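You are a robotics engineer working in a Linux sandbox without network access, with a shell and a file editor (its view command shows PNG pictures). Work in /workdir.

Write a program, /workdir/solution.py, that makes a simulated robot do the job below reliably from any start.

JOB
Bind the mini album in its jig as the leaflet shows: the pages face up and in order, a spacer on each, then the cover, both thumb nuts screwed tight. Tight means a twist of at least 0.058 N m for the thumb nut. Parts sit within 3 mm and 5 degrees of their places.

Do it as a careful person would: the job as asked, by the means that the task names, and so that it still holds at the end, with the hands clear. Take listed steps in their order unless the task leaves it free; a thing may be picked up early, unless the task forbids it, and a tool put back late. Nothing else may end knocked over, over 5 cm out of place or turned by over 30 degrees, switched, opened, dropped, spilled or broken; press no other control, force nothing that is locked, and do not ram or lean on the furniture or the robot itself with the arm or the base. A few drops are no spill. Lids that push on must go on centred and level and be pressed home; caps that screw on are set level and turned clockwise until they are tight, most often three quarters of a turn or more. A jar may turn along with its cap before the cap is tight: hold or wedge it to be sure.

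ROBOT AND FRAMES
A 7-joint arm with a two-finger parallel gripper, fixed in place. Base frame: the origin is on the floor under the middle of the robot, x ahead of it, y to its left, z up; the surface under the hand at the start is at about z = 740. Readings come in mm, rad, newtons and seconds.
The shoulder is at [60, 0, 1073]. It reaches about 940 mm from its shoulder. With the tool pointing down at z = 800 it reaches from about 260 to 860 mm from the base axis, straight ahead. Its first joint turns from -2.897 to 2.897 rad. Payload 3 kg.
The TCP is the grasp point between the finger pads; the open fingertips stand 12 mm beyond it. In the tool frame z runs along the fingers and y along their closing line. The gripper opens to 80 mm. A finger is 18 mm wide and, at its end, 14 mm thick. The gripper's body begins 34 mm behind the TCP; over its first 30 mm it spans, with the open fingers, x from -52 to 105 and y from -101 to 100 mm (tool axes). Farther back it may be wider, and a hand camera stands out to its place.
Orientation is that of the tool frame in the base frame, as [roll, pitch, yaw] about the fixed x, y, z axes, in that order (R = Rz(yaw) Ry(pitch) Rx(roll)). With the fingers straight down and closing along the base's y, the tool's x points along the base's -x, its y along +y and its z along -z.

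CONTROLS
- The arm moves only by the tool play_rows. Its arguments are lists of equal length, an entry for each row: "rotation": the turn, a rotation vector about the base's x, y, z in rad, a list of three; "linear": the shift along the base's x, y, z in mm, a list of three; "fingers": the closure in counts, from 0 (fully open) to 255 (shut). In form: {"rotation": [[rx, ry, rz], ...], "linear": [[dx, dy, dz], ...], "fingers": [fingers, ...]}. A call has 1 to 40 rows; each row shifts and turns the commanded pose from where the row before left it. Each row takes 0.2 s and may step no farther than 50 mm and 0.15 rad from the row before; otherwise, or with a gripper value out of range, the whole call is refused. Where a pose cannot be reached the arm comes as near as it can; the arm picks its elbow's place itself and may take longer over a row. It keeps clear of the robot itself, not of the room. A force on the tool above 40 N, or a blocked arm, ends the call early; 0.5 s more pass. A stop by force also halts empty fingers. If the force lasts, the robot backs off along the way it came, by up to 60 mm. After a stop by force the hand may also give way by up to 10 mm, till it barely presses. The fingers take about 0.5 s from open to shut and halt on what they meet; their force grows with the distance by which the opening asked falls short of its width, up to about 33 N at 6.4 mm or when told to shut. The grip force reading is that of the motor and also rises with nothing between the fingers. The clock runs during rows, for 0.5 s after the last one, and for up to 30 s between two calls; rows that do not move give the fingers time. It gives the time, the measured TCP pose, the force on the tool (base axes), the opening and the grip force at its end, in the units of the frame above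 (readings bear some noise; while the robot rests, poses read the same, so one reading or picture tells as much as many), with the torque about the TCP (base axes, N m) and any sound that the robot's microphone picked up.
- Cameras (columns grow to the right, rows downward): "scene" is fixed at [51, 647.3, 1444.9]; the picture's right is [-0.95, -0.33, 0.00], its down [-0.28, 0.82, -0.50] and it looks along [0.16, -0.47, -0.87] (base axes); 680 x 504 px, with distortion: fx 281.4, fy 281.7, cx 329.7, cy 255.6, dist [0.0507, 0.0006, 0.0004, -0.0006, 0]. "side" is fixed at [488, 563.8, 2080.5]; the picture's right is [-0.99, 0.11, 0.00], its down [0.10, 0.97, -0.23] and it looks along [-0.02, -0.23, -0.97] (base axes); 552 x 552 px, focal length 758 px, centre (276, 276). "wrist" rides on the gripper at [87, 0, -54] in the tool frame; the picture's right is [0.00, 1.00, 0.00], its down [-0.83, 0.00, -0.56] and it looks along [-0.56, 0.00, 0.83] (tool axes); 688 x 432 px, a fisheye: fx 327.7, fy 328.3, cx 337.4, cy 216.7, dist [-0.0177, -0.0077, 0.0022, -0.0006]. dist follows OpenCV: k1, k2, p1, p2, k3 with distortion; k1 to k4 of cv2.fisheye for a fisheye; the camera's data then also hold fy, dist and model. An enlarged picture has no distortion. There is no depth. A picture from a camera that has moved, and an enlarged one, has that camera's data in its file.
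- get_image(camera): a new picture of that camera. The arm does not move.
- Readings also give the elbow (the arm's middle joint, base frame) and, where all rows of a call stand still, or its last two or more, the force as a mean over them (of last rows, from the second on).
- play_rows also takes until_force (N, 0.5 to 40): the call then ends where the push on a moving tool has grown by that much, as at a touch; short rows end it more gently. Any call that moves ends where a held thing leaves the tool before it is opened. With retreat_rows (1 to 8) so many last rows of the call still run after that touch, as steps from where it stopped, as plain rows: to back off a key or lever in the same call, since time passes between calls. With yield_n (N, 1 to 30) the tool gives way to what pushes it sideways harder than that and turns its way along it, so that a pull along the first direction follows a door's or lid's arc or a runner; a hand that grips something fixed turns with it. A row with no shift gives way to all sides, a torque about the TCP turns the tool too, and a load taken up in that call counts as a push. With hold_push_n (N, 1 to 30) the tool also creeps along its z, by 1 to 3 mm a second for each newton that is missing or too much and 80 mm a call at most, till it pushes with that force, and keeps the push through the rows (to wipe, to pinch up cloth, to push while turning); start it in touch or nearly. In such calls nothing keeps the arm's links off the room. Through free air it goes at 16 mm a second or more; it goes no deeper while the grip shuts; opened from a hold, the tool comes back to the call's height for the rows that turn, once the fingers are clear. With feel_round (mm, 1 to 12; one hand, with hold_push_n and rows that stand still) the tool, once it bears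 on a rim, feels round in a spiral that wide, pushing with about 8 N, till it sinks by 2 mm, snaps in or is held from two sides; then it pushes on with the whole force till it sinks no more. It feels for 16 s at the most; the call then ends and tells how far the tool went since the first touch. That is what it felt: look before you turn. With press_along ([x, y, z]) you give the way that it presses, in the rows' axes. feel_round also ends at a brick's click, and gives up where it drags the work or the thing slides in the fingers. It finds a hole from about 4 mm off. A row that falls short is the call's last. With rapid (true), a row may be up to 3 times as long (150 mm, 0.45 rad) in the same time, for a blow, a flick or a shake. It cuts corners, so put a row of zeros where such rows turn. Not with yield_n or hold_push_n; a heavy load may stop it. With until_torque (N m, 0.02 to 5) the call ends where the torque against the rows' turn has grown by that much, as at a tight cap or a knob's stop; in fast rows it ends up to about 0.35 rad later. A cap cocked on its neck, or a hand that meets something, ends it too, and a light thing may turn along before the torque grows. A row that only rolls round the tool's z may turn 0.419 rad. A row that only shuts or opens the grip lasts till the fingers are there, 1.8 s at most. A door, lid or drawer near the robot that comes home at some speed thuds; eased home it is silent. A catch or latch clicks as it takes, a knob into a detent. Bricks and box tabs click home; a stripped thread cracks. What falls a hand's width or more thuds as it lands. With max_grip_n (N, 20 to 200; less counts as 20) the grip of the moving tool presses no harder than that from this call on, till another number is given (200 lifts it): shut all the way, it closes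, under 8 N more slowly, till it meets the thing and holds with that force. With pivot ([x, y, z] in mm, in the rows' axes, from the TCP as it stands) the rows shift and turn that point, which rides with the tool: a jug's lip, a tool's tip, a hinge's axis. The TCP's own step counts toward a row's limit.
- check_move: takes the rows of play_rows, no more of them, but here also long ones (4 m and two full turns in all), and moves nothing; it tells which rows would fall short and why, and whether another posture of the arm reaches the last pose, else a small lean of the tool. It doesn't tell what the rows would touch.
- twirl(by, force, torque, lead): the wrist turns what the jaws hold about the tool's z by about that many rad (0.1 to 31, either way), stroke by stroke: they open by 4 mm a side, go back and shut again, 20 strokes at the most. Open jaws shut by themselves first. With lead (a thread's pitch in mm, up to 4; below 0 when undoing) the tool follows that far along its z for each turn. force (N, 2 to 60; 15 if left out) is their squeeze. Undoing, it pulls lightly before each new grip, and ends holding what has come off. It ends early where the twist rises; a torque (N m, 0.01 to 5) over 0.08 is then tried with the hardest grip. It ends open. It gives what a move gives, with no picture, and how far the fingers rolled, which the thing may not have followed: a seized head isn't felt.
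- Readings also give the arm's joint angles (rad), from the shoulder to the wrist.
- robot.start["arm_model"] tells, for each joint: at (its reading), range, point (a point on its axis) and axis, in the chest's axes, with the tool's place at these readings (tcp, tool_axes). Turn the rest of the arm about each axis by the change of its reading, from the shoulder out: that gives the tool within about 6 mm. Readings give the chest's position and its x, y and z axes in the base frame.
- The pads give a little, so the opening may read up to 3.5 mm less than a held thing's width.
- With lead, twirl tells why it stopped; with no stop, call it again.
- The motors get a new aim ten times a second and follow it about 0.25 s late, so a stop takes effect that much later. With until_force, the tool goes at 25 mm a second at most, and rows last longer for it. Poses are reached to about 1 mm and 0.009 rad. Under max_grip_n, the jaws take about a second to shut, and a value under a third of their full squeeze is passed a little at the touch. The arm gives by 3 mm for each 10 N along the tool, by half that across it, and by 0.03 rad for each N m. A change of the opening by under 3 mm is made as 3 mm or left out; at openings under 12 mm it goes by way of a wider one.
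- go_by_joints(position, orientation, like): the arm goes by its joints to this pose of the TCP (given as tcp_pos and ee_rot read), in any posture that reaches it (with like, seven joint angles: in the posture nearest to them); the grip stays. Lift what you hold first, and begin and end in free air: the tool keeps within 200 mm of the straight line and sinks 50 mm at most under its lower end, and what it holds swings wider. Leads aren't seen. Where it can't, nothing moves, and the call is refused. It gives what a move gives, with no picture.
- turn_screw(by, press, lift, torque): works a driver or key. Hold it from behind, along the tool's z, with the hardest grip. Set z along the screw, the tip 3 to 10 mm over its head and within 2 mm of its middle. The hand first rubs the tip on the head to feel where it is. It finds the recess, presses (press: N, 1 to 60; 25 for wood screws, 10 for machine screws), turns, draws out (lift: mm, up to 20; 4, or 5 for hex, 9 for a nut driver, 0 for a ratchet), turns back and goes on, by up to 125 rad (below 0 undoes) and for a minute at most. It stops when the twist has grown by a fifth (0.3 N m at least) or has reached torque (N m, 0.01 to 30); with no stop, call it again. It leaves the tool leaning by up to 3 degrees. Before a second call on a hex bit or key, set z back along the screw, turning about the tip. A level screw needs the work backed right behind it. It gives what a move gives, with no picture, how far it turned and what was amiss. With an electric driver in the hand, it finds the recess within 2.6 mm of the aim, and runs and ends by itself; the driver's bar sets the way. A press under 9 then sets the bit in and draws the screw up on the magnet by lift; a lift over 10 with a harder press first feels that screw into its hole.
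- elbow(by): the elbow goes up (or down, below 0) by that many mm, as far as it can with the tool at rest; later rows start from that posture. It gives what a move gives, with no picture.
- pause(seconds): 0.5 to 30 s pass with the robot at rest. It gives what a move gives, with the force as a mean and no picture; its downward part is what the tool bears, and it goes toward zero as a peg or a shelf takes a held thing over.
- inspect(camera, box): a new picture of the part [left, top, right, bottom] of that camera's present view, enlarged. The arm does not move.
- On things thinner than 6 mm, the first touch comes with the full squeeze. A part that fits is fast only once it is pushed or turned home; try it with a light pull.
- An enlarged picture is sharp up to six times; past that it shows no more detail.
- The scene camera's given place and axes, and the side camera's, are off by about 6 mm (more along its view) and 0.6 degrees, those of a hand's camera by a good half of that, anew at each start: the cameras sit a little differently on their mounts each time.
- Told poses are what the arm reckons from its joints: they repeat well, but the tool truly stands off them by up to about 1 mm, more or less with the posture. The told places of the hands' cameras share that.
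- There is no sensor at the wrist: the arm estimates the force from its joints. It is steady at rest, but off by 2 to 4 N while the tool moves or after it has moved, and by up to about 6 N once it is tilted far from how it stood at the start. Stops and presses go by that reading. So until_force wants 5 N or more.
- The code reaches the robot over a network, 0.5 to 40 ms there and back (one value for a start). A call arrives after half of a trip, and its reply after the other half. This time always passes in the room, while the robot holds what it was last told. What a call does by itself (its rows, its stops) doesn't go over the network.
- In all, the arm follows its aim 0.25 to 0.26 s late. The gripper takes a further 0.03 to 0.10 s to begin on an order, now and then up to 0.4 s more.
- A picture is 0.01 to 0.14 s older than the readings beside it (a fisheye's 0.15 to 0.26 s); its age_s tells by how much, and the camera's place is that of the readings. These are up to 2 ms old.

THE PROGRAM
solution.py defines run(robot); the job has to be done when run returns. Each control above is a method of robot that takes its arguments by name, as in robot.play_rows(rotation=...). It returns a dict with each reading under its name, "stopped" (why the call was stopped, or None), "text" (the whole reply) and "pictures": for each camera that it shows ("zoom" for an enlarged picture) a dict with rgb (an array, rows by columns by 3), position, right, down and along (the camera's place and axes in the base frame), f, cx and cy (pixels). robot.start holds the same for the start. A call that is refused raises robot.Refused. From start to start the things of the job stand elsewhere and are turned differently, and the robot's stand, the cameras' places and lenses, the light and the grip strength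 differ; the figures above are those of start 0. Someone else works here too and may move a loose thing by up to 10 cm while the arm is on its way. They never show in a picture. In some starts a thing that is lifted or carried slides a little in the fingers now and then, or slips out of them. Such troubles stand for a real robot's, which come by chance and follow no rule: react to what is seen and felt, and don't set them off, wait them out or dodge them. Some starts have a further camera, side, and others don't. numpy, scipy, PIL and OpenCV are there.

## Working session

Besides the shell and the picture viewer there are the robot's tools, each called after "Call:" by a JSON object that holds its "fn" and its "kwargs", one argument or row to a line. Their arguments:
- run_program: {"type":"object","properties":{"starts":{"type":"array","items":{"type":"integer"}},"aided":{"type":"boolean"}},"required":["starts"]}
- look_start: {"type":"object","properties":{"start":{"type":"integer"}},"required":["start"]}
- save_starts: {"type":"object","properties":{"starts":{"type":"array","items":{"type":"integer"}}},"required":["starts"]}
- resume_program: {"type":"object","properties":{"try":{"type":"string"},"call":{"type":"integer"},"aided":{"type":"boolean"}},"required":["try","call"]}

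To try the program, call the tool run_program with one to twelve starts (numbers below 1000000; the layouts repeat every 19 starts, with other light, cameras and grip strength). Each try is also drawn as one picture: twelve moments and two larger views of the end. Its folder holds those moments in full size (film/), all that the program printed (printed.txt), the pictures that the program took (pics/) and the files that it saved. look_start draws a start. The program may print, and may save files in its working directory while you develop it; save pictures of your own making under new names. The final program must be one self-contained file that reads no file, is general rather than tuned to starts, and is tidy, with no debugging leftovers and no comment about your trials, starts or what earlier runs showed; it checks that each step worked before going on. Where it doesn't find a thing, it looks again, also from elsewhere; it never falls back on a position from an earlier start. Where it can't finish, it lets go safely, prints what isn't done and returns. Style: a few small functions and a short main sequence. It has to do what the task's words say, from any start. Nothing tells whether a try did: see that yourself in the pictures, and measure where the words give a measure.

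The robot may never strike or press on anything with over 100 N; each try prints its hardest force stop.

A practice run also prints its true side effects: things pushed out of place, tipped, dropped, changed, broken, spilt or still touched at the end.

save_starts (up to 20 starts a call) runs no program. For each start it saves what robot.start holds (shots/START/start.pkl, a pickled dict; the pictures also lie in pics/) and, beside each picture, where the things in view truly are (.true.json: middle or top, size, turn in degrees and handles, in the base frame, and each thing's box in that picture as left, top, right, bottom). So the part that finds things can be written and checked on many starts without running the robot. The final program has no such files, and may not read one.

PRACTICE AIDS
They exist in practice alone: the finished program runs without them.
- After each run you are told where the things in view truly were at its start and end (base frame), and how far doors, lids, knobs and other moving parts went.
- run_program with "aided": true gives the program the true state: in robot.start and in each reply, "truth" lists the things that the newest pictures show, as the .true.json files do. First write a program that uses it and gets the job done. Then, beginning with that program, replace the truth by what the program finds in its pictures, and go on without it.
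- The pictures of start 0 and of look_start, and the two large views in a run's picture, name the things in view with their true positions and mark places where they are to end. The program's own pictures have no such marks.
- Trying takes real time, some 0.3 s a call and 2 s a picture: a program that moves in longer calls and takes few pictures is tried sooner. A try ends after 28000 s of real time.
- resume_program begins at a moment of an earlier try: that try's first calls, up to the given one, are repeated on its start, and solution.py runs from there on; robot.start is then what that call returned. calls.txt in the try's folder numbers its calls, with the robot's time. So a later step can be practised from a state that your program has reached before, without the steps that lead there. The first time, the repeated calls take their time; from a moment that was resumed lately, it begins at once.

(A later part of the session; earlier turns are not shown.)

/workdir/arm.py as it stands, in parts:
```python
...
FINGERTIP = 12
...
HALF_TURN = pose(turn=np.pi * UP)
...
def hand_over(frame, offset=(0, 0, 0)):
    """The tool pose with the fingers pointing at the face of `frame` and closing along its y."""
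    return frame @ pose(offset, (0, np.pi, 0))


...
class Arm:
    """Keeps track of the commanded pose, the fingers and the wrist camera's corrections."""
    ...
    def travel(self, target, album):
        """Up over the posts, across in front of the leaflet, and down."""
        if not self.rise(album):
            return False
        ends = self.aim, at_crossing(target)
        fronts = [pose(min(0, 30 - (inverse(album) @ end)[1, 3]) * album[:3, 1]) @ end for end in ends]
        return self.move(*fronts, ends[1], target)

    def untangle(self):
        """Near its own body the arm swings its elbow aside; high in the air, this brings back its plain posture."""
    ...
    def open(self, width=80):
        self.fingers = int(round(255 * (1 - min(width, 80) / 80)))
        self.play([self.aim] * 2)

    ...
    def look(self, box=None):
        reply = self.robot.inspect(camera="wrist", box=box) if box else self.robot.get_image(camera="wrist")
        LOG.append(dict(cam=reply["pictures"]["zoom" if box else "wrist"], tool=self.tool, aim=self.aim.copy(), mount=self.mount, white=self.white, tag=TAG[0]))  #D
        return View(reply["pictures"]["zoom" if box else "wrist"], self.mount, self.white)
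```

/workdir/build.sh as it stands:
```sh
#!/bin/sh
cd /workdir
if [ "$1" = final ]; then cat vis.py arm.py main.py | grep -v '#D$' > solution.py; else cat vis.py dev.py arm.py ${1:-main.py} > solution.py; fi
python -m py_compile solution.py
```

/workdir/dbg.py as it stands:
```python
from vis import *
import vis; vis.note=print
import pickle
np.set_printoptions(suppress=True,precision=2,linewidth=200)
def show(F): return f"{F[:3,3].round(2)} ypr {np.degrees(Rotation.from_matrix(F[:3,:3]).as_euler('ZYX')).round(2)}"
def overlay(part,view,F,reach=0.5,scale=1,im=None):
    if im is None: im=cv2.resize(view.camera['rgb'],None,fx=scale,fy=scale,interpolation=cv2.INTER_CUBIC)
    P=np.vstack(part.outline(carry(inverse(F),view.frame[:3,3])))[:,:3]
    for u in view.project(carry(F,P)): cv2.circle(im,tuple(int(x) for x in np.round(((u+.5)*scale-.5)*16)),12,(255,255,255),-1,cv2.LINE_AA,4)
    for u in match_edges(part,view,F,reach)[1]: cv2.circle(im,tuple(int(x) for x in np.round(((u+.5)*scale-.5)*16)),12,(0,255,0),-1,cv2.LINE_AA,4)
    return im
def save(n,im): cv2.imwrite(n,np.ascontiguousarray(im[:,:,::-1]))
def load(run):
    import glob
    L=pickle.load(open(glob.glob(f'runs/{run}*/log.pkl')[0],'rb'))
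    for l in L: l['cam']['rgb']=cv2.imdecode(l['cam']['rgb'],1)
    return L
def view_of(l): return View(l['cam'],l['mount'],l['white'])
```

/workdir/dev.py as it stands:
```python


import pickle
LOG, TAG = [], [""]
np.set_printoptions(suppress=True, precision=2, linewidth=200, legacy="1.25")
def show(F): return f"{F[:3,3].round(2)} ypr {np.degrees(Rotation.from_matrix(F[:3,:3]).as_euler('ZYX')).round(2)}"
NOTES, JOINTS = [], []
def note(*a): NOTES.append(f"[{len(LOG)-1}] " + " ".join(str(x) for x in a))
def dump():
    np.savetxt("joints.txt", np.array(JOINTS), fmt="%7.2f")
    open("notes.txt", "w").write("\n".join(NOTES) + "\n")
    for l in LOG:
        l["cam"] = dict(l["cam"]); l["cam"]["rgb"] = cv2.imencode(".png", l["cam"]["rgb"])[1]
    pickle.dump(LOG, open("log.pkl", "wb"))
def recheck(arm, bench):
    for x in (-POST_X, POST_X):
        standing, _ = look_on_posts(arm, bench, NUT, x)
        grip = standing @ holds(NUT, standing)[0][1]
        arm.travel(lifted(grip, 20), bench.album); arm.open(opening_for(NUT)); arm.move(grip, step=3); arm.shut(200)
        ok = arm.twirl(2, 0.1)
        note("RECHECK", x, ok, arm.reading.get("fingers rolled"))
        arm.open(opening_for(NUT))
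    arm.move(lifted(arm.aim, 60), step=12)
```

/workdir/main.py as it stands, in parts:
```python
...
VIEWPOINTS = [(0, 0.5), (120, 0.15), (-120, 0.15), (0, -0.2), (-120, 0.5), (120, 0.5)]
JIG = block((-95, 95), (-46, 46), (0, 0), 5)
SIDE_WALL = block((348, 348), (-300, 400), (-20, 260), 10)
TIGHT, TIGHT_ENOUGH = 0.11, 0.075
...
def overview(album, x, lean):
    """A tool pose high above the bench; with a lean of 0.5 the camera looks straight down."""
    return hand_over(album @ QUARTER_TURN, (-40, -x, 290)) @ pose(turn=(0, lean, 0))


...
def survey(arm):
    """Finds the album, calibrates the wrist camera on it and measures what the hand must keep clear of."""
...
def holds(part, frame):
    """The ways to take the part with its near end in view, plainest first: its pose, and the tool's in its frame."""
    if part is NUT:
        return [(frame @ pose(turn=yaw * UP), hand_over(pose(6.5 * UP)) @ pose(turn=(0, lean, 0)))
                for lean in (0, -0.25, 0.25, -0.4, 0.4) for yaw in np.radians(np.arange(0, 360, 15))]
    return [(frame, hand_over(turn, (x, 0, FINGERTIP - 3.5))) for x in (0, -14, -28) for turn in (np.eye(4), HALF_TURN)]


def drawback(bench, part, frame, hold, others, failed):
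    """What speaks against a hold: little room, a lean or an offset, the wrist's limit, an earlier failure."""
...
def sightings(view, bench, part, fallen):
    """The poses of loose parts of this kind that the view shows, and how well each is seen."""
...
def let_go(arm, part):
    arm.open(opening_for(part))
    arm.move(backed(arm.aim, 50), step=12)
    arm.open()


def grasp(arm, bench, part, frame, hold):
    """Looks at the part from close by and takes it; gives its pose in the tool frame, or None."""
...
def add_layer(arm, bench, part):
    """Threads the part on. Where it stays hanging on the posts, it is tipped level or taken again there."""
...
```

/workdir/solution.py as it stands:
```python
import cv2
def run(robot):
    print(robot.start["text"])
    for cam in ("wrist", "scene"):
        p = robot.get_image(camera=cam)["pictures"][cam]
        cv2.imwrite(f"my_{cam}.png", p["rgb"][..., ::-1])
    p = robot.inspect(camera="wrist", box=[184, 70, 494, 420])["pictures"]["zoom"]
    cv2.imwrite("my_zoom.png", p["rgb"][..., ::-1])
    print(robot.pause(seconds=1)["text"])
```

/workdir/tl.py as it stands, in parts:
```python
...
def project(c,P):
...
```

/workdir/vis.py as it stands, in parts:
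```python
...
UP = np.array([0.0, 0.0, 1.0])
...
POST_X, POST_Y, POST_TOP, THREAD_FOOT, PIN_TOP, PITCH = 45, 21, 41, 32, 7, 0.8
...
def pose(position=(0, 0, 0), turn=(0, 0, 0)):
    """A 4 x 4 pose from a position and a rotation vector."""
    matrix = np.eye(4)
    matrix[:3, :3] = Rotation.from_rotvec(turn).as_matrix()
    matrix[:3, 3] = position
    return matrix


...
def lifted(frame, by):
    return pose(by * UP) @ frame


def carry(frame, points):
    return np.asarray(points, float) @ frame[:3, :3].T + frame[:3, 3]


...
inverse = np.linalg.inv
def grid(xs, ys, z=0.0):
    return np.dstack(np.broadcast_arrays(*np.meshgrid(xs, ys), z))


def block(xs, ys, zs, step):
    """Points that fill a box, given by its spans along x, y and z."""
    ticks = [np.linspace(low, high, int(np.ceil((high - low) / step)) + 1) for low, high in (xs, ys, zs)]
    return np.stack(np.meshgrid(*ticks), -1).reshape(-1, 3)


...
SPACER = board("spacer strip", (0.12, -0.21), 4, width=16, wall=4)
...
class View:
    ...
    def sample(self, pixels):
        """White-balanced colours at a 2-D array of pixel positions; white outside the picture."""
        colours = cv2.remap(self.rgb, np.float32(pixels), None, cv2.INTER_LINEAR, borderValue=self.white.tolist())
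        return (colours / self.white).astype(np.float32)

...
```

View /workdir/v/a.png

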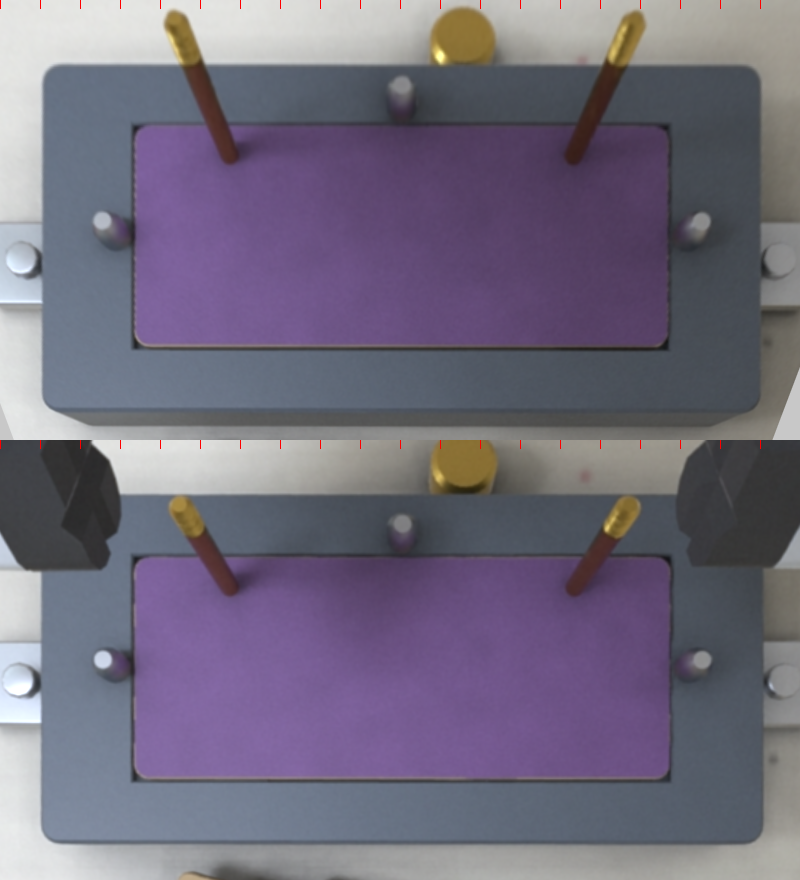

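```bash
cd /workdir && python - <<'EOF'
s=open('main.py').read()
s=s.replace('''JIG = block((-95, 95), (-46, 46), (0, 0), 5)
''','''PIN = block((-4, 4), (-4, 4), (PIN_TOP, PIN_TOP), 4)
JIG = np.vstack([block((-95, 95), (-46, 46), (0, 0), 5), PIN + (0, 34, 0), PIN - (75, 0, 0), PIN + (75, 0, 0)])
''')
s=s.replace('''    return [(frame, hand_over(turn, (x, 0, FINGERTIP - 3.5))) for x in (0, -14, -28) for turn in (np.eye(4), HALF_TURN)]
''','''    return [(frame, hand_over(turn, (x, 0, FINGERTIP - 3.5)))
            for x in (0, -14, -21, -28) for turn in (np.eye(4), HALF_TURN)]
''')
open('main.py','w').write(s)
EOF
cat > pile.py <<'EOF'


# practice only: lays spacers on each other, then threads all five
import random
def run(robot):
    arm = Arm(robot)
    rng = random.Random(int(sum(robot.start["pictures"]["wrist"]["position"]) * 1000))
    try:
        bench = survey(arm)
        arm.travel(overview(bench.album, *VIEWPOINTS[0]), bench.album)
        places = [p for p, q in sightings(arm.look(), bench, SPACER, False)]
        places.sort(key=lambda p: p[:3, 3] @ places[0][:3, 1] if places else 0) if False else None
        axis = places[0][:3, 1].copy(); places = sorted(places, key=lambda p: p[:3, 3] @ axis)
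        for a, b in ((0, 1), (-1, -2)):
            with suppress(Slipped):
                ways = holds(SPACER, places[a])
                way = min(ways, key=lambda w: drawback(bench, SPACER, *w, np.zeros((0, 3)), []))
                held = grasp(arm, bench, SPACER, *way)
                if held is None: continue
                d = (rng.uniform(-15, 15), rng.uniform(-7, 7), 12); yaw = rng.choice([-1, 1]) * rng.choice([0.02, 0.05, 0.09, 0.15, 0.3])
                target = places[b] @ pose(d, yaw * UP)
                note("PILE", np.round(d, 1), yaw, show(inverse(bench.album) @ places[b]), "top", show(inverse(bench.album) @ lifted(target, -8)))
                arm.travel(target @ inverse(held), bench.album)
            let_go(arm, SPACER)
        for vp in VIEWPOINTS:
            arm.travel(overview(bench.album, *vp), bench.album); arm.untangle()
            note("VIEW", vp); list(sightings(arm.look(), bench, SPACER, True))
        pickle.dump((bench.album, bench.leaflet), open("bench.pkl", "wb"))
        for _ in range(5):
            add_layer(arm, bench, SPACER)
        note("DONE", arm.reading["clock"])
    except (Unfinished, robot.Refused) as trouble:
        print(trouble)
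    finally:
        dump()
EOF
cat main.py pile.py > main_pile.py && ./build.sh main_pile.py && echo ok
```

```text
ok
```

Call:
{"fn": "run_program", "kwargs": {
  "starts": [3,9,10,11,19,20]
}}

```text
start 3: the program ran to its end; ended at 514 s after 264 calls; force stops 0; side effects: none; picture: runs/043_start3/film.png
truly, at the start (base frame, mm): heart page middle [-13.0, 483.0, 755.0], turned 13.0 degrees; spacer strip middle [180.0, 317.0, 754.0], turned -17.0 degrees; star page middle [411.0, 399.0, 755.0], turned -12.0 degrees; spacer strip middle [190.0, 350.0, 754.0], turned -17.0 degrees; leaf page middle [4.0, 395.0, 755.0], turned 10.0 degrees; spacer strip middle [200.0, 382.0, 754.0], turned -17.0 degrees; butterfly page middle [439.0, 577.0, 755.0], turned -6.0 degrees; spacer strip middle [210.0, 415.0, 754.0], turned -17.0 degrees; flower page middle [-30.0, 572.0, 755.0], turned 9.0 degrees; spacer strip middle [219.0, 448.0, 754.0], turned -17.0 degrees; album cover middle [425.0, 488.0, 753.0], turned -8.0 degrees; thumb nut middle [106.0, 447.0, 746.0], turned 7.0 degrees; thumb nut middle [230.0, 586.0, 746.0], turned -69.0 degrees; spacer rest middle [200.0, 382.0, 746.0], turned -17.0 degrees; album back middle [213.0, 528.0, 778.0], turned 0.0 degrees; page rest middle [-13.0, 483.0, 746.0], turned 11.0 degrees
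truly, at the end (base frame, mm): heart page middle [-13.0, 483.0, 755.0], turned 13.0 degrees; spacer strip middle [190.0, 333.0, 758.0], turned -9.0 degrees; star page middle [411.0, 399.0, 755.0], turned -12.0 degrees; spacer strip middle [187.0, 336.0, 754.0], turned -14.0 degrees; leaf page middle [4.0, 395.0, 755.0], turned 10.0 degrees; spacer strip middle [200.0, 384.0, 754.0], turned -14.0 degrees; butterfly page middle [439.0, 577.0, 755.0], turned -6.0 degrees; spacer strip middle [213.0, 550.0, 765.0], turned 0.0 degrees; flower page middle [-30.0, 572.0, 755.0], turned 9.0 degrees; spacer strip middle [213.0, 549.0, 761.0], turned 0.0 degrees; album cover middle [425.0, 488.0, 753.0], turned -8.0 degrees; thumb nut middle [106.0, 447.0, 746.0], turned 7.0 degrees; thumb nut middle [230.0, 586.0, 746.0], turned -69.0 degrees; album back middle [213.0, 528.0, 778.0], turned 0.0 degrees; spacer rest middle [200.0, 383.0, 746.0], turned -17.0 degrees; leaflet middle [179.0, 758.0, 873.0], turned 4.0 degrees
the spacer strip is not down on the posts

start 9: the program ran to its end; ended at 406 s after 256 calls; force stops 1, the hardest at 84 N; side effects: none; picture: runs/043_start9/film.png
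truly, at the start (base frame, mm): heart page middle [355.0, -269.0, 755.0], turned -121.0 degrees; spacer strip middle [127.0, -330.0, 754.0], turned -145.0 degrees; star page middle [-30.0, -481.0, 755.0], turned -141.0 degrees; spacer strip middle [146.0, -358.0, 754.0], turned -145.0 degrees; leaf page middle [279.0, -220.0, 755.0], turned -124.0 degrees; spacer strip middle [166.0, -386.0, 754.0], turned -145.0 degrees; butterfly page middle [92.0, -614.0, 755.0], turned -135.0 degrees; spacer strip middle [185.0, -414.0, 754.0], turned -145.0 degrees; flower page middle [430.0, -317.0, 755.0], turned -125.0 degrees; spacer strip middle [204.0, -442.0, 754.0], turned -145.0 degrees; album cover middle [31.0, -548.0, 753.0], turned -137.0 degrees; thumb nut middle [277.0, -560.0, 746.0], turned -158.0 degrees; thumb nut middle [229.0, -668.0, 746.0], turned 22.0 degrees; page rest middle [355.0, -269.0, 746.0], turned -123.0 degrees; album back middle [258.0, -489.0, 778.0], turned -135.0 degrees; spacer rest middle [166.0, -386.0, 746.0], turned -145.0 degrees
truly, at the end (base frame, mm): heart page middle [355.0, -269.0, 755.0], turned -121.0 degrees; spacer strip middle [148.0, -354.0, 758.0], turned -146.0 degrees; star page middle [-30.0, -481.0, 755.0], turned -141.0 degrees; spacer strip middle [146.0, -358.0, 754.0], turned -145.0 degrees; leaf page middle [279.0, -220.0, 755.0], turned -124.0 degrees; spacer strip middle [273.0, -504.0, 765.0], turned -135.0 degrees; butterfly page middle [92.0, -614.0, 755.0], turned -135.0 degrees; spacer strip middle [273.0, -503.0, 761.0], turned -135.0 degrees; flower page middle [430.0, -317.0, 755.0], turned -125.0 degrees; spacer strip middle [185.0, -426.0, 754.0], turned -145.0 degrees; album cover middle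 [31.0, -548.0, 753.0], turned -137.0 degrees; thumb nut middle [277.0, -560.0, 746.0], turned -158.0 degrees; thumb nut middle [229.0, -668.0, 746.0], turned 22.0 degrees; album back middle [259.0, -489.0, 778.0], turned -135.0 degrees; spacer rest middle [166.0, -386.0, 746.0], turned -146.0 degrees; page rest middle [31.0, -548.0, 746.0], turned -138.0 degrees
the spacer strip is not down on the posts

start 10: the program ran to its end; ended at 338 s after 155 calls; force stops 0; side effects: none; picture: runs/043_start10/film.png
truly, at the start (base frame, mm): heart page middle [444.0, 59.0, 755.0], turned -93.0 degrees; spacer strip middle [298.0, -128.0, 754.0], turned -93.0 degrees; star page middle [369.0, -379.0, 755.0], turned -90.0 degrees; spacer strip middle [332.0, -130.0, 754.0], turned -93.0 degrees; leaf page middle [354.0, 67.0, 755.0], turned -96.0 degrees; spacer strip middle [366.0, -132.0, 754.0], turned -93.0 degrees; butterfly page middle [548.0, -371.0, 755.0], turned -84.0 degrees; spacer strip middle [400.0, -134.0, 754.0], turned -93.0 degrees; flower page middle [533.0, 51.0, 755.0], turned -97.0 degrees; spacer strip middle [434.0, -136.0, 754.0], turned -93.0 degrees; album cover middle [458.0, -375.0, 753.0], turned -86.0 degrees; thumb nut middle [680.0, 111.0, 746.0], turned -61.0 degrees; thumb nut middle [620.0, -68.0, 746.0], turned 85.0 degrees; page rest middle [444.0, 59.0, 746.0], turned -95.0 degrees; album back middle [528.0, -163.0, 778.0], turned -90.0 degrees; spacer rest middle [366.0, -132.0, 746.0], turned -93.0 degrees
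truly, at the end (base frame, mm): heart page middle [444.0, 59.0, 755.0], turned -93.0 degrees; spacer strip middle [326.0, -143.0, 757.0], turned -94.0 degrees; star page middle [369.0, -379.0, 755.0], turned -90.0 degrees; spacer strip middle [337.0, -129.0, 754.0], turned -94.0 degrees; leaf page middle [354.0, 67.0, 755.0], turned -96.0 degrees; spacer strip middle [353.0, -131.0, 754.0], turned -94.0 degrees; butterfly page middle [548.0, -371.0, 755.0], turned -84.0 degrees; spacer strip middle [379.0, -133.0, 754.0], turned -94.0 degrees; flower page middle [533.0, 51.0, 755.0], turned -97.0 degrees; spacer strip middle [369.0, -138.0, 757.0], turned -94.0 degrees; album cover middle [458.0, -375.0, 753.0], turned -86.0 degrees; thumb nut middle [680.0, 111.0, 746.0], turned -61.0 degrees; thumb nut middle [620.0, -68.0, 746.0], turned 85.0 degrees; spacer rest middle [366.0, -132.0, 746.0], turned -93.0 degrees; album back middle [528.0, -163.0, 778.0], turned -90.0 degrees; page rest middle [444.0, 59.0, 746.0], turned -95.0 degrees
no spacer strip could be found and taken

start 11: the program ran to its end; ended at 1138 s after 569 calls; force stops 0; side effects: none; picture: runs/043_start11/film.png
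truly, at the start (base frame, mm): heart page middle [408.0, 21.0, 755.0], turned -81.0 degrees; spacer strip middle [313.0, -175.0, 754.0], turned -82.0 degrees; star page middle [321.0, -450.0, 755.0], turned -87.0 degrees; spacer strip middle [347.0, -170.0, 754.0], turned -82.0 degrees; leaf page middle [319.0, 10.0, 755.0], turned -84.0 degrees; spacer strip middle [381.0, -166.0, 754.0], turned -82.0 degrees; butterfly page middle [499.0, -430.0, 755.0], turned -81.0 degrees; spacer strip middle [414.0, -161.0, 754.0], turned -82.0 degrees; flower page middle [497.0, 32.0, 755.0], turned -85.0 degrees; spacer strip middle [448.0, -157.0, 754.0], turned -82.0 degrees; album cover middle [410.0, -440.0, 753.0], turned -83.0 degrees; thumb nut middle [617.0, -265.0, 746.0], turned 136.0 degrees; thumb nut middle [461.0, -276.0, 746.0], turned -70.0 degrees; page rest middle [408.0, 21.0, 746.0], turned -83.0 degrees
truly, at the end (base frame, mm): heart page middle [408.0, 21.0, 755.0], turned -81.0 degrees; spacer strip middle [343.0, -164.0, 757.0], turned -85.0 degrees; star page middle [321.0, -450.0, 755.0], turned -87.0 degrees; spacer strip middle [335.0, -173.0, 754.0], turned -85.0 degrees; leaf page middle [319.0, 10.0, 755.0], turned -84.0 degrees; spacer strip middle [548.0, -213.0, 769.0], turned -90.0 degrees; butterfly page middle [499.0, -430.0, 755.0], turned -81.0 degrees; spacer strip middle [548.0, -213.0, 765.0], turned -90.0 degrees; flower page middle [497.0, 32.0, 755.0], turned -85.0 degrees; spacer strip middle [548.0, -213.0, 761.0], turned -90.0 degrees; album cover middle [410.0, -440.0, 753.0], turned -83.0 degrees; thumb nut middle [617.0, -265.0, 746.0], turned 136.0 degrees; thumb nut middle [461.0, -276.0, 746.0], turned -70.0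 degrees; album back middle [528.0, -213.0, 778.0], turned -90.0 degrees; spacer rest middle [382.0, -166.0, 746.0], turned -82.0 degrees; leaflet middle [790.0, -258.0, 873.0], turned -102.0 degrees
the spacer strip is not down on the posts

start 19: the program ran to its end; ended at 713 s after 372 calls; force stops 0; side effects: none; picture: runs/043_start19/film.png
truly, at the start (base frame, mm): heart page middle [331.0, 414.0, 755.0], turned -29.0 degrees; spacer strip middle [408.0, 176.0, 754.0], turned -37.0 degrees; star page middle [570.0, 105.0, 755.0], turned -64.0 degrees; spacer strip middle [428.0, 204.0, 754.0], turned -37.0 degrees; leaf page middle [285.0, 337.0, 755.0], turned -32.0 degrees; spacer strip middle [449.0, 231.0, 754.0], turned -37.0 degrees; butterfly page middle [726.0, 193.0, 755.0], turned -58.0 degrees; spacer strip middle [469.0, 258.0, 754.0], turned -37.0 degrees; flower page middle [377.0, 491.0, 755.0], turned -33.0 degrees; spacer strip middle [489.0, 285.0, 754.0], turned -37.0 degrees; album cover middle [648.0, 149.0, 753.0], turned -60.0 degrees; thumb nut middle [436.0, 554.0, 746.0], turned 18.0 degrees; thumb nut middle [597.0, 430.0, 746.0], turned 108.0 degrees; page rest middle [331.0, 414.0, 746.0], turned -31.0 degrees
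truly, at the end (base frame, mm): heart page middle [331.0, 414.0, 755.0], turned -29.0 degrees; spacer strip middle [420.0, 210.0, 758.0], turned -36.0 degrees; star page middle [570.0, 105.0, 755.0], turned -64.0 degrees; spacer strip middle [428.0, 204.0, 754.0], turned -37.0 degrees; leaf page middle [285.0, 337.0, 755.0], turned -32.0 degrees; spacer strip middle [575.0, 344.0, 761.0], turned -45.0 degrees; butterfly page middle [726.0, 193.0, 755.0], turned -58.0 degrees; spacer strip middle [575.0, 344.0, 765.0], turned -45.0 degrees; flower page middle [377.0, 491.0, 755.0], turned -33.0 degrees; spacer strip middle [464.0, 228.0, 760.0], turned -29.0 degrees; album cover middle [648.0, 149.0, 753.0], turned -60.0 degrees; thumb nut middle [436.0, 554.0, 746.0], turned 18.0 degrees; thumb nut middle [597.0, 430.0, 746.0], turned 108.0 degrees; album back middle [560.0, 329.0, 778.0], turned -45.0 degrees; spacer rest middle [449.0, 231.0, 746.0], turned -37.0 degrees; page rest middle [648.0, 149.0, 746.0], turned -61.0 degrees
the spacer strip is not down on the posts

start 20: the program ran to its end; ended at 369 s after 199 calls; force stops 1, the hardest at 41 N; side effects: none; picture: runs/043_start20/film.png
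truly, at the start (base frame, mm): heart page middle [358.0, 368.0, 755.0], turned -47.0 degrees; spacer strip middle [434.0, 168.0, 754.0], turned -43.0 degrees; star page middle [607.0, 46.0, 755.0], turned -50.0 degrees; spacer strip middle [457.0, 193.0, 754.0], turned -43.0 degrees; leaf page middle [290.0, 309.0, 755.0], turned -50.0 degrees; spacer strip middle [480.0, 218.0, 754.0], turned -43.0 degrees; butterfly page middle [739.0, 168.0, 755.0], turned -44.0 degrees; spacer strip middle [504.0, 243.0, 754.0], turned -43.0 degrees; flower page middle [425.0, 428.0, 755.0], turned -51.0 degrees; spacer strip middle [527.0, 268.0, 754.0], turned -43.0 degrees; album cover middle [673.0, 107.0, 753.0], turned -46.0 degrees; thumb nut middle [482.0, 518.0, 746.0], turned -86.0 degrees; thumb nut middle [589.0, 406.0, 746.0], turned -87.0 degrees; page rest middle [358.0, 368.0, 746.0], turned -49.0 degrees; spacer rest middle [480.0, 218.0, 746.0], turned -43.0 degrees; album back middle [595.0, 293.0, 778.0], turned -45.0 degrees
truly, at the end (base frame, mm): heart page middle [358.0, 368.0, 755.0], turned -47.0 degrees; spacer strip middle [465.0, 196.0, 760.0], turned -43.0 degrees; star page middle [607.0, 46.0, 755.0], turned -50.0 degrees; spacer strip middle [455.0, 191.0, 754.0], turned -44.0 degrees; leaf page middle [290.0, 309.0, 755.0], turned -50.0 degrees; spacer strip middle [610.0, 309.0, 765.0], turned -45.0 degrees; butterfly page middle [739.0, 168.0, 755.0], turned -44.0 degrees; spacer strip middle [610.0, 309.0, 761.0], turned -45.0 degrees; flower page middle [425.0, 428.0, 755.0], turned -51.0 degrees; spacer strip middle [527.0, 267.0, 754.0], turned -43.0 degrees; album cover middle [673.0, 107.0, 753.0], turned -46.0 degrees; thumb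 nut middle [482.0, 518.0, 746.0], turned -86.0 degrees; thumb nut middle [589.0, 406.0, 746.0], turned -87.0 degrees; album back middle [595.0, 294.0, 778.0], turned -45.0 degrees; spacer rest middle [480.0, 218.0, 746.0], turned -43.0 degrees; page rest middle [673.0, 107.0, 746.0], turned -47.0 degrees
the spacer strip is not down on the posts
```

```bash
cd /workdir && grep -v "seen\|FAR" runs/043_start9/notes.txt | grep -v "level.*q 0.[89]" | cut -c1-190 | sed -n 5,70p
```

```text
[10] close spacer strip 0.86 [ 127.17 -330.57  756.3 ] ypr [-145.69    0.19    0.42] twist -1.98 1.063
[10] at grip [ 0.1  0.2 -0.1] [-0.7, 0.6, 0.9]
[10] PILE [-4.9 -0.8 12. ] -0.02 [ -11.49 -171.97   -2.93] ypr [-10.48   0.05   0.06] top [ -16.44 -171.84    1.08] ypr [-11.62   0.05   0.06]
[11] close spacer strip 0.84 [ 203.76 -442.4   755.58] ypr [-145.72   -0.17    0.27] twist -2.11 1.808
[11] STOP stopped in row 20: the force on the tool changed by as much as was asked; the commanded po [214.8, -435.1, 770.6] [-0.7, 1.1, 4.1] 19.7 64.0
[11] at grip [-0.5 -0.6  6.6] [-0.7, 1.1, 4.1]
[11] GRASP FAILED 19.7
[11] UNTANGLE [0.778, -0.574, -1.709, 1.874, -0.578, 1.744, 0.052] [-1.121, 0.138, -0.026, 1.911, -0.164, 1.566, -0.314] None [ 0.2 -0.1  0.7]
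[11] VIEW (0, 0.5)
[12] VIEW (120, 0.15)
[13] VIEW (-120, 0.15)
[14] VIEW (0, -0.2)
[15] VIEW (-120, 0.5)
[16] VIEW (120, 0.5)
[18] hold -2.69 [   1.05 -104.79   -1.81] ypr [-10.43   0.05   0.06] lean 0.0 0.0 1.0 [29.1 21.5 54.7 53.8 81.8]
[19] close spacer strip 0.84 [ 184.69 -414.36  755.82] ypr [-145.68   -0.01    0.1 ] twist -2.06 1.258
[19] at grip [-0.2 -0.1  0.1] [0.6, -0.4, 1.1]
[20]   level 44 err [[-0.02, 0.11, -0.24], [-0.02, 0.14, 0.19]] q 0.79 off [[-0.02, 0.11], [-0.02, 0.14]] F 1.4 held [-0.1  0.   8.3] 14.8
[24]   posts [ 0.3   0.04 -0.3 ] 1.0
[24] PLACED spacer strip [-0.2  -0.03  0.03] ypr [-0.03  0.1  -0.  ] [0.96, 0.96, 0.0, 0.02, 0.04, 0.01, 0.03, 0.01, 0.02] 142.7
[24]   spine 1.0
[25] hold -2.68 [  -6.43 -138.77   -3.75] ypr [-10.56   0.05   0.06] lean 0.0 0.0 1.0 [58.3 33.9 66.3 55.9 96.9]
[26] close spacer strip 0.84 [ 165.49 -386.47  755.78] ypr [-145.66    0.02    0.34] twist -2.04 1.297
[26] at grip [ 0.1 -0.5 -0.2] [1.1, -0.9, 2.1]
[27]   level 44 err [[-6.92, 0.08, 0.11], [-6.95, -0.19, 2.41]] q 0.78 off [[-6.92, 0.08], [-6.95, -0.19]] F 1.1 held [ 6.8 -0.4  7.3] 14.8
[28]   level 44 err [[2.99, 0.19, 0.4], [2.98, 0.0, -0.78]] q 0.57 off [[2.99, 0.19], [2.98, 0.0]] F -0.7 held [3.9 0.  7.5] 14.8
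[30]   level 44 err [[4.66, -0.25, -0.04], [4.64, 0.43, -1.52]] q 0.58 off [[4.66, -0.25], [4.64, 0.43]] F -0.3 held [ 4.4 -0.1  7.7] 14.8
[31]   level 44 err [[1.58, 0.4, 0.15], [1.58, 0.46, -0.48]] q 0.56 off [[1.58, 0.4], [1.58, 0.46]] F 0.3 held [ 2.8 -0.   8. ] 14.8
[32]   level 44 err [[1.73, 0.01, -0.14], [1.73, 0.09, -0.38]] q 0.56 off [[1.73, 0.01], [1.73, 0.09]] F 0.7 held [1.6 0.  8. ] 14.8
[33]   level 37.5 err [[-5.82, 0.33, 2.54], [-5.87, 0.15, 5.36]] q 0.78 off [[-5.82, 0.33], [-5.87, 0.15]] F 7.3 held [ 8.  -0.2  7.4] 14.8
[34]   level 44 err [[3.64, 0.03, 0.01], [3.63, 0.28, -1.3]] q 0.59 off [[3.31, 0.34], [3.3, 0.58]] F 1.5 held [ 3.8 -0.4  7.6] 14.8
[35]   level 44 err [[1.9, 0.36, 0.4], [1.9, 0.66, -0.53]] q 0.56 off [[1.57, 0.66], [1.56, 0.96]] F 0.2 held [2.  0.1 8.1] 14.8
[36]   level 44 err [[1.37, -0.41, -0.08], [1.37, -0.1, -0.43]] q 0.56 off [[1.04, -0.11], [1.04, 0.2]] F 0.3 held [ 0.7 -0.2  8. ] 14.8
[37]   level 37.5 err [[-5.47, 0.45, -0.48], [-5.49, -0.3, 1.11]] q 0.79 off [[-5.8, 0.76], [-5.82, 0.01]] F 0.4 held [ 6.3 -0.2  7.4] 14.8
[38]   level 34 err [[-3.94, 0.69, 2.51], [-3.94, 0.83, 2.36]] q 0.78 off [[-3.94, 0.69], [-3.94, 0.83]] F 5.6 held [ 6.6 -0.1  7.2] 14.8
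[39]   level 37.5 err [[-3.19, -0.63, 0.14], [-3.19, -0.17, -0.73]] q 0.78 off [[-3.52, -0.33], [-3.52, 0.13]] F 0.3 held [ 6.5 -0.5  7.1] 14.8
[40]   level 34 err [[-3.92, 1.09, 1.93], [-3.92, 1.45, 1.97]] q 0.78 off [[-3.92, 1.09], [-3.92, 1.45]] F 5.9 held [ 6.6 -0.3  7.5] 14.8
[41]   level 37.5 err [[-3.26, 0.16, 0.43], [-3.27, 0.42, -0.43]] q 0.78 off [[-3.59, 0.47], [-3.6, 0.72]] F 0.3 held [ 6.7 -0.1  6.8] 14.8
[45]   level 37.5 err [[-3.73, -0.0, -0.32], [-3.73, 0.24, -0.98]] q 0.78 off [[-4.06, 0.3], [-4.07, 0.55]] F 0.9 held [ 6.9 -0.1  7.1] 14.8
[46]   level 34 err [[-3.82, 0.43, 2.35], [-3.82, 0.75, 2.08]] q 0.77 off [[-3.82, 0.43], [-3.82, 0.75]] F 8.4 held [ 6.4 -0.4  7.2] 14.8
[47]   level 37.5 err [[-3.34, 0.32, -0.3], [-3.35, 0.69, -1.26]] q 0.78 off [[-3.68, 0.63], [-3.68, 0.99]] F 1.4 held [ 6.5 -0.1  7.3] 14.8
[48]   level 34 err [[-4.13, 0.61, 2.11], [-4.13, 0.75, 1.99]] q 0.79 off [[-4.13, 0.61], [-4.13, 0.75]] F 6.3 held [ 6.7 -0.1  7.4] 14.8
[49]   posts [0.45 0.01 0.06] 1.0
[49] PLACED spacer strip [-0.04  0.22  0.03] ypr [ 0.07 -0.21 -0.  ] [0.97, 0.97, 0.03, 0.04, 0.02, 0.03, 0.01, 0.02] 208.4
[49]   spine 1.0
[50] hold 1.49 [  6.03 -71.65  -3.3 ] ypr [-10.59   0.05   0.07] lean 0.0 -14.0 1.0 [-1.7  6.1 41.3 44.3 80.3]
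[50] STOP stopped in row 36: the force on the tool changed by as much as was asked; the commanded po [200.3, -439.5, 768.1] [-0.3, 0.6, 1.9] 0.0 226.0
[50] touch [ 0.2 -0.3  1. ] [-0.3, 0.6, 1.9]
[50] slid -1.0 25 [2.3, -3.0, 8.8]
[51] hold -2.06 [  0.55 -95.83  -4.25] ypr [-10.5    0.04   0.06] lean 0.0 0.0 1.0 [21.3 12.9 44.5 43.3 79.3]
[52] close spacer strip 0.86 [ 189.48 -422.03  756.1 ] ypr [-145.53    0.15    0.2 ] twist -2.07 1.426
[52] at grip [ 0.1 -0.2 -0. ] [-0.4, -0.8, 2.9]
[53]   level 44 err [[-7.08, -0.3, -0.88], [-7.12, -0.49, 1.88]] q 0.78 off [[-7.08, -0.3], [-7.12, -0.49]] F 1.8 held [ 7.  -0.3  7.9] 14.8
[54]   level 44 err [[5.43, 0.19, 0.12], [5.41, 0.4, -1.8]] q 0.58 off [[5.43, 0.19], [5.41, 0.4]] F 0.5 held [ 1.7 -0.1  8.3] 14.8
[56]   level 44 err [[4.58, 0.53, 0.05], [4.57, 0.68, -1.31]] q 0.58 off [[4.58, 0.53], [4.57, 0.68]] F 0.7 held [ 2.9 -0.1  8.4] 14.8
[57]   level 44 err [[-5.58, -0.43, -0.5], [-5.61, -0.65, 1.79]] q 0.79 off [[-5.58, -0.43], [-5.61, -0.65]] F 1.0 held [ 8.9 -0.4  7.8] 14.8
[58]   level 44 err [[6.14, -0.07, 0.18], [6.11, -0.02, -2.08]] q 0.58 off [[6.14, -0.07], [6.11, -0.02]] F 1.2 held [ 2.4 -0.4  8.3] 14.8
[59]   level 44 err [[2.3, 0.54, -0.03], [2.29, 0.72, -1.16]] q 0.56 off [[2.3, 0.54], [2.29, 0.72]] F 1.7 held [ 0.7 -0.   8.7] 14.8
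[60]   level 44 err [[-6.71, -0.14, 0.04], [-6.74, -0.23, 2.23]] q 0.79 off [[-6.71, -0.14], [-6.74, -0.23]] F 1.5 held [ 7.2 -0.5  7.8] 14.8
[61]   level 44 err [[3.62, 0.03, 0.08], [3.61, 0.02, -0.87]] q 0.57 off [[3.62, 0.03], [3.61, 0.02]] F 0.4 held [ 3.8 -0.   8.1] 14.8
[62]   level 44 err [[2.21, -0.03, -0.06], [2.2, 0.03, -1.1]] q 0.57 off [[2.21, -0.03], [2.2, 0.03]] F 0.2 held [ 1.1 -0.5  8.6] 14.8
[63]   level 44 err [[-6.39, 0.59, 0.07], [-6.42, 0.34, 2.46]] q 0.77 off [[-6.39, 0.59], [-6.42, 0.34]] F -0.3 held [ 7.5 -0.   7.8] 14.8
[64]   level 44 err [[4.0, 0.12, 0.06], [3.99, 0.05, -0.97]] q 0.59 off [[4.0, 0.12], [3.99, 0.05]] F -0.3 held [3.4 0.  8.4] 14.8
[65]   level 44 err [[3.07, -0.36, 0.42], [3.06, -0.34, -0.79]] q 0.57 off [[3.07, -0.36], [3.06, -0.34]] F 0.1 held [ 1.  -0.2  8.7] 14.8
[66]   level 44 err [[0.75, 0.44, -0.2], [0.75, 0.47, -0.5]] q 0.56 off [[0.75, 0.44], [0.75, 0.47]] F -0.7 held [0.2 0.  8.8] 14.8
[67] STOP stopped in row 9: the force on the tool changed by as much as was asked; the commanded pos [184.4, -426.1, 765.1] [1.1, 0.1, 3.0] 14.8 286.4
```

```bash
cd /workdir && grep -v "seen\|FAR\| level " runs/043_start9/notes.txt | cut -c1-190 | sed -n '/^\[67\]/,$p' | head -24; for s in 3 10 11 19 20; do echo == $s; grep -E "PILE|FAILED|STOP|slid|close|hold" runs/043_start$s/notes.txt | grep -v "row .*as much as was asked" | cut -c1-125 | head -16; done
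```

```text
[67] STOP stopped in row 9: the force on the tool changed by as much as was asked; the commanded pos [184.4, -426.1, 765.1] [1.1, 0.1, 3.0] 14.8 286.4
[68]   posts [ 0.04  0.41 -0.14] 1.0
[68] PLACED spacer strip [-0.01  0.2  -3.97] ypr [ 0.06 -0.15 -0.  ] [0.97, 0.01, 0.04, 0.02, 0.03, 0.03, 0.01] 298.2
[68]   spine 1.0
[69] close spacer strip 0.8 [ 273.37 -503.32  766.91] ypr [-134.97   -0.49    0.29] twist -1.99 1.367
[69] STOP stopped in row 23: the force on the tool changed by as much as was asked; the commanded po [273.3, -503.2, 778.1] [0.5, -0.5, 2.3] 20.0 308.5
[69] at grip [-0.1  0.   2.7] [0.5, -0.5, 2.3]
[69] GRASP FAILED 0.0
[70]   posts [-0.58 -0.53  0.23] 1.0
[70] PLACED spacer strip [-0.04 -0.36 -3.99] ypr [ 0.01 -0.02 -0.  ] [0.96, 0.03, 0.03, 0.02, 0.04, 0.03, 0.01] 321.0
[70]   spine 1.0
[71] close spacer strip 0.8 [ 273.34 -502.24  768.23] ypr [-134.95    0.3    -0.18] twist -1.98 1.367
[71] STOP stopped in row 22: the force on the tool changed by as much as was asked; the commanded po [273.6, -502.2, 778.3] [1.3, -0.9, 1.0] 20.3 331.2
[71] at grip [0.3 0.1 1.6] [1.3, -0.9, 1.0]
[71] GRASP FAILED 0.0
[72]   posts [-0.36 -0.17 -0.3 ] 1.0
[72] PLACED spacer strip [-0.17  0.12 -3.94] ypr [0.   0.02 0.  ] [0.97, 0.01, 0.03, 0.02, 0.04, 0.03, 0.01] 343.5
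[72]   spine 1.0
[73] close spacer strip 0.81 [ 273.39 -502.12  767.24] ypr [-135.14   -0.24    0.17] twist -1.99 1.358
[73] at grip [ 0.6 -0.   2.3] [-0.3, 2.3, 6.4]
[73] STOP stopped in row 3: the force on the tool passed its limit at 84 N (the readings are from af [273.0, -502.2, 779.1] [-0.4, 1.2, 1.3] 0.0 356.2
[74]   posts [0.03 0.54 0.19] 1.0
[74] PLACED spacer strip [ 0.13 -0.3  -3.99] ypr [ 0.01 -0.05 -0.  ] [0.97, 0.05, 0.01, 0.02, 0.03, 0.02, 0.01] 363.6
[74]   spine 1.0
== 3
[10] close spacer strip 0.86 [180.2  317.26 756.6 ] ypr [-16.61   0.31   0.4 ] twist -2.3 1.527
[10] PILE [ 1.9 -1.8 12. ] 0.09 [ -22.18 -178.84   -4.25] ypr [-16.61   0.03   0.04] top [ -20.83 -181.11   -0.25] ypr [-11.4
[11] close spacer strip 0.84 [219.26 447.48 756.68] ypr [-16.62   0.26  -0.39] twist -2.32 1.312
[11] PILE [12.   0.7 12. ] 0.3 [  -2.79 -113.19   -3.31] ypr [-16.52   0.03   0.04] top [   8.92 -115.96    0.68] ypr [0.67 0
[18] hold -2.12 [  -2.94 -113.51   -3.29] ypr [-16.51   0.03   0.04] lean 0.0 0.0 1.0 [34.5 31.9 53.3 56.2 80.3]
[19] close spacer strip 0.7 [209.46 414.75 756.59] ypr [-16.63   0.25   0.28] twist -2.32 1.358
[19] GRASP FAILED 19.9
[20] hold -2.02 [  -3.86 -112.4    -4.62] ypr [-16.45   0.03   0.04] lean 0.0 0.0 -1.0 [33.7 31.1 51.9 54.9 79. ]
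[21] close spacer strip 0.69 [210.11 415.97 756.42] ypr [-16.59  -0.06  -0.05] twist 0.86 -1.719
[21] GRASP FAILED 20.6
[22] hold -2.05 [ -14.7  -144.55   -2.64] ypr [-13.85   0.02   0.04] lean 0.0 0.0 1.0 [ 60.8  38.9  68.8  57.  100. ]
[22] slid -1.0 25 [-0.1, 2.0, 5.7]
[24] hold -1.11 [ -19.52 -168.31   -3.91] ypr [-13.74   0.02   0.04] lean 0.0 0.0 1.0 [ 80.4  39.3  88.4  75.9 117.7]
[25] close spacer strip 0.85 [193.34 360.2  756.13] ypr [-13.66   0.03   0.21] twist -2.26 1.391
[25] GRASP FAILED 20.6
[26] hold -2.27 [   8.41 -116.07   -2.28] ypr [0.58 0.02 0.05] lean 0.0 0.0 1.0 [45.5 27.6 54.3 57.3 84.7]
== 10
[10] close spacer strip 0.85 [ 297.45 -128.4   756.79] ypr [-93.41   0.25   0.21] twist -1.94 0.253
[10] PILE [14.2 -6.9 12. ] 0.09 [ -32.28 -197.92   -5.29] ypr [-3.21  0.01  0.06] top [ -18.49 -205.59   -1.3 ] ypr [1.95 0. 
[11] close spacer strip 0.84 [ 433.59 -136.42  756.65] ypr [-93.41   0.16  -0.08] twist -2.09 0.433
[11] PILE [ 6.  -3.1 12. ] -0.02 [ -28.26 -129.36   -3.3 ] ypr [-3.42  0.01  0.05] top [ -22.47 -132.77    0.69] ypr [-4.57  
[18] hold -2.38 [ -29.65 -163.91   -4.61] ypr [-3.24  0.01  0.05] lean 0.0 0.0 1.0 [ 90.   38.5  98.   89.  117. ]
[19] close spacer strip 0.86 [ 365.15 -132.48  755.92] ypr [-93.38  -0.18   0.07] twist -2.02 1.255
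[19] GRASP FAILED 20.5
[20] hold -2.6 [ -31.08 -163.19   -4.7 ] ypr [-3.37  0.01  0.05] lean 0.0 0.0 -1.0 [ 89.2  37.9  97.2  88.2 116.9]
[21] close spacer strip 0.82 [ 365.51 -132.17  754.1 ] ypr [-93.54   1.25   0.18] twist 1.16 -1.955
[21] GRASP FAILED 20.5
[22] hold -1.76 [ -29.62 -163.03   -3.2 ] ypr [-3.23  0.    0.05] lean 0.0 -14.0 1.0 [ 89.2  38.4  97.2  88.2 118.4]
[22] slid -1.0 25 [3.3, -0.9, 7.2]
[24] hold -1.2 [ -31.4  -186.87   -2.23] ypr [-3.26  0.    0.05] lean 0.0 0.0 1.0 [113.   43.4 121.  112.  122.4]
[25] close spacer strip 0.86 [ 341.58 -131.27  755.37] ypr [-93.39  -0.35   0.05] twist -2.0 1.183
[25] GRASP FAILED 19.8
[26] hold -1.1 [ -33.13 -187.78   -5.14] ypr [-3.46  0.01  0.05] lean 0.0 -14.0 1.0 [113.8  40.5 121.8 112.8 119.6]
== 11
[10] close spacer strip 0.86 [ 312.87 -174.83  755.65] ypr [-82.42  -0.13  -0.  ] twist -1.64 1.101
[10] PILE [-8.4  3.5 12. ] -0.09 [ -42.88 -182.53   -4.52] ypr [7.57 0.04 0.03] top [ -51.7  -180.19   -0.52] ypr [2.41 0.04 
[11] close spacer strip 0.85 [ 448.06 -156.87  756.13] ypr [-82.48  -0.11   0.23] twist -1.89 0.29
[11] PILE [14.5 -3.6 12. ] -0.3 [ -51.69 -114.49   -3.83] ypr [7.61 0.04 0.02] top [ -36.85 -116.15    0.16] ypr [-9.57  0.05
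[18] hold -2.37 [ -47.33 -148.26   -3.96] ypr [7.6  0.04 0.03] lean 0.0 0.0 1.0 [ 69.1  37.6  71.2  69.4 102.7]
[19] close spacer strip 0.82 [ 380.3  -165.82  755.45] ypr [-82.49  -0.13  -1.04] twist -1.76 0.969
[19] GRASP FAILED 20.4
[20] hold -2.31 [ -52.78 -113.9    -5.26] ypr [8.   0.02 0.03] lean 0.0 0.0 1.0 [38.  22.6 51.2 54.3 78.3]
[21] close spacer strip 0.7 [ 414.37 -161.02  756.42] ypr [-82.32   0.27  -0.05] twist -1.81 1.002
[21] GRASP FAILED 19.8
[22] hold -1.97 [ -46.83 -147.94   -4.32] ypr [7.95 0.03 0.03] lean 0.0 0.0 -1.0 [ 68.4  37.2  76.4  56.3 101.7]
[22] slid 1.0 25 [-4.5, 0.1, 9.6]
[24] hold -0.36 [ -53.47 -100.11   -1.36] ypr [7.51 0.03 0.03] lean 0.0 0.0 1.0 [26.3  9.2 51.1 54.1 82.1]
[25] close spacer strip 0.71 [ 427.98 -159.3   756.14] ypr [-82.24   0.02  -0.16] twist -1.83 0.986
[25] GRASP FAILED 19.8
[26] hold 0.49 [ -54.55 -101.78   -4.25] ypr [8.08 0.03 0.03] lean 0.0 14.0 -1.0 [25.7 10.3 52.2 51.3 79.2]
== 19
[10] close spacer strip 0.85 [407.58 175.7  756.66] ypr [-37.16   0.37  -0.52] twist -1.92 0.96
[10] PILE [-10.5   0.8  12. ] 0.02 [  -3.36 -182.02   -3.46] ypr [ 8.24 -0.05  0.04] top [ -13.87 -182.78    0.53] ypr [ 9.38
[11] close spacer strip 0.82 [490.66 283.56 757.71] ypr [-37.12  -0.76   0.1 ] twist 1.17 -1.983
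[11] PILE [14.4 -5.  12. ] -0.09 [ -12.88 -114.54   -3.54] ypr [ 8.22 -0.05  0.04] top [   2.08 -117.4     0.47] ypr [ 3.07 -
[18] hold -2.08 [  -8.11 -148.55   -2.52] ypr [ 8.24 -0.05  0.04] lean 0.0 0.0 1.0 [ 68.5  39.1  70.7  68.9 107.3]
[19] close spacer strip 0.84 [448.73 230.02 756.51] ypr [-37.14   0.24  -0.15] twist -1.98 0.995
[19] GRASP FAILED 20.0
[20] hold -2.64 [  -8.88 -147.95   -3.46] ypr [ 8.04 -0.05  0.04] lean 0.0 0.0 -1.0 [ 68.5  38.1  76.7  61.4 106.9]
[21] close spacer strip 0.62 [449.43 229.83 756.63] ypr [-37.16  -0.33   0.25] twist 1.19 -2.046
[29] hold -0.7 [-15.36 -97.96  -2.  ] ypr [ 7.12 -0.05  0.04] lean 0.0 0.0 1.0 [24.4 11.9 50.6 49.6 81.6]
[30] close spacer strip 0.84 [479.08 269.94 756.44] ypr [-38.23   0.18   0.22] twist -2.04 0.887
[30] GRASP FAILED 19.6
[31] hold -1.08 [ -16.03 -183.55   -1.46] ypr [ 9.05 -0.05  0.04] lean 0.0 14.0 -1.0 [ 96.7  42.6 104.7  93.4 119.2]
[32] close spacer strip 0.53 [420.01 208.88 762.51] ypr [-35.99  -1.76   0.09] twist 1.24 -2.176
[33] hold -0.73 [-15.9  -97.9   -1.32] ypr [ 7.12 -0.06  0.04] lean 0.0 0.0 -1.0 [24.3 11.8 51.3 50.2 82.2]
[34] close spacer strip 0.56 [479.69 269.25 757.42] ypr [-38.26  -0.69   0.04] twist 1.14 -2.053
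== 20
[10] close spacer strip 0.86 [434.1  168.45 756.12] ypr [-43.15   0.07  -0.14] twist -1.98 1.03
[10] PILE [ 3.4  5.4 12. ] -0.02 [ -25.39 -169.84   -4.41] ypr [1.93 0.02 0.02] top [ -22.22 -164.33   -0.41] ypr [0.78 0.03 
[11] close spacer strip 0.86 [526.89 267.67 755.87] ypr [-43.17  -0.02  -0.1 ] twist -2.07 1.049
[11] GRASP FAILED 19.8
[18] hold -2.88 [ -27.7  -101.41   -4.2 ] ypr [2.08 0.02 0.01] lean 0.0 0.0 1.0 [30.2 13.7 52.3 51.3 79.3]
[19] close spacer strip 0.86 [503.83 242.99 756.01] ypr [-43.14   0.05  -0.09] twist -2.05 1.059
[25] hold -2.32 [ -25.78 -134.91   -3.46] ypr [2.16 0.03 0.02] lean 0.0 0.0 1.0 [ 62.4  34.   68.5  61.7 100.9]
[26] close spacer strip 0.86 [480.61 218.26 755.92] ypr [-43.14  -0.04   0.02] twist -2.03 1.131
[32] hold -1.8 [ -23.81 -170.66    1.53] ypr [1.4  0.03 0.02] lean 0.0 0.0 1.0 [ 98.1  39.1 105.7  97.3 118.1]
[33] close spacer strip 0.51 [454.88 196.4  787.05] ypr [-43.44  -2.4   -0.59] twist -2.01 1.189
[34] hold -1.75 [ -26.59 -168.72   -4.53] ypr [2.3  0.01 0.02] lean 0.0 0.0 -1.0 [ 94.7  35.7 102.7  92.7 112. ]
[35] close spacer strip 0.49 [459.75 189.15 787.29] ypr [-43.65  -2.94   0.95] twist 1.17 -1.899
[36] hold 2.3 [-0.1  20.52  9.58] ypr [0.21 0.03 0.02] lean 0.0 -21.0 1.0 [-3.  10.1 21.1 24.1 93.1]
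[37] close spacer strip 0.77 [608.8  309.91 767.7 ] ypr [-45.34  -0.34  -0.56] twist -2.13 1.302
[41] close spacer strip 0.8 [609.03 309.34 767.68] ypr [-45.17   0.09  -0.88] twist -2.1 1.265
[45] close spacer strip 0.78 [608.45 308.78 767.75] ypr [-45.18   0.18  -0.41] twist -2.1 1.269
```

```bash
cd /workdir && python - <<'EOF'
from dbg import *
import pickle
ims=[]
for s in (3,10,11,19):
    L=load(f'043_start{s}/'.rstrip('/')) if False else pickle.load(open(f'runs/043_start{s}/log.pkl','rb'))
    A,_=pickle.load(open(f'runs/043_start{s}/bench.pkl','rb'))
    l=L[12]; l['cam']['rgb']=cv2.imdecode(l['cam']['rgb'],1); v=view_of(l)
    pts=carry(A,grid(np.arange(-130,90,.55),np.arange(-40,-260,-.55),-1))
    ims.append(np.uint8(np.clip(v.sample(v.project(pts))*200,0,255)))
row=[]
for s,k in ((3,19),(19,32),(20,33),(11,21)):
    L=pickle.load(open(f'runs/043_start{s}/log.pkl','rb'))
    row.append(cv2.resize(cv2.imdecode(L[k]['cam']['rgb'],1),(400,452),interpolation=cv2.INTER_AREA))
    print(cv2.imdecode(L[k]['cam']['rgb'],1).shape)
save('v/a.png',np.vstack([np.hstack([i[:400,:400] for i in ims]),np.hstack(row)]))
EOF
```

```text
(688, 688, 3)
(688, 688, 3)
(688, 688, 3)
(688, 688, 3)
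```

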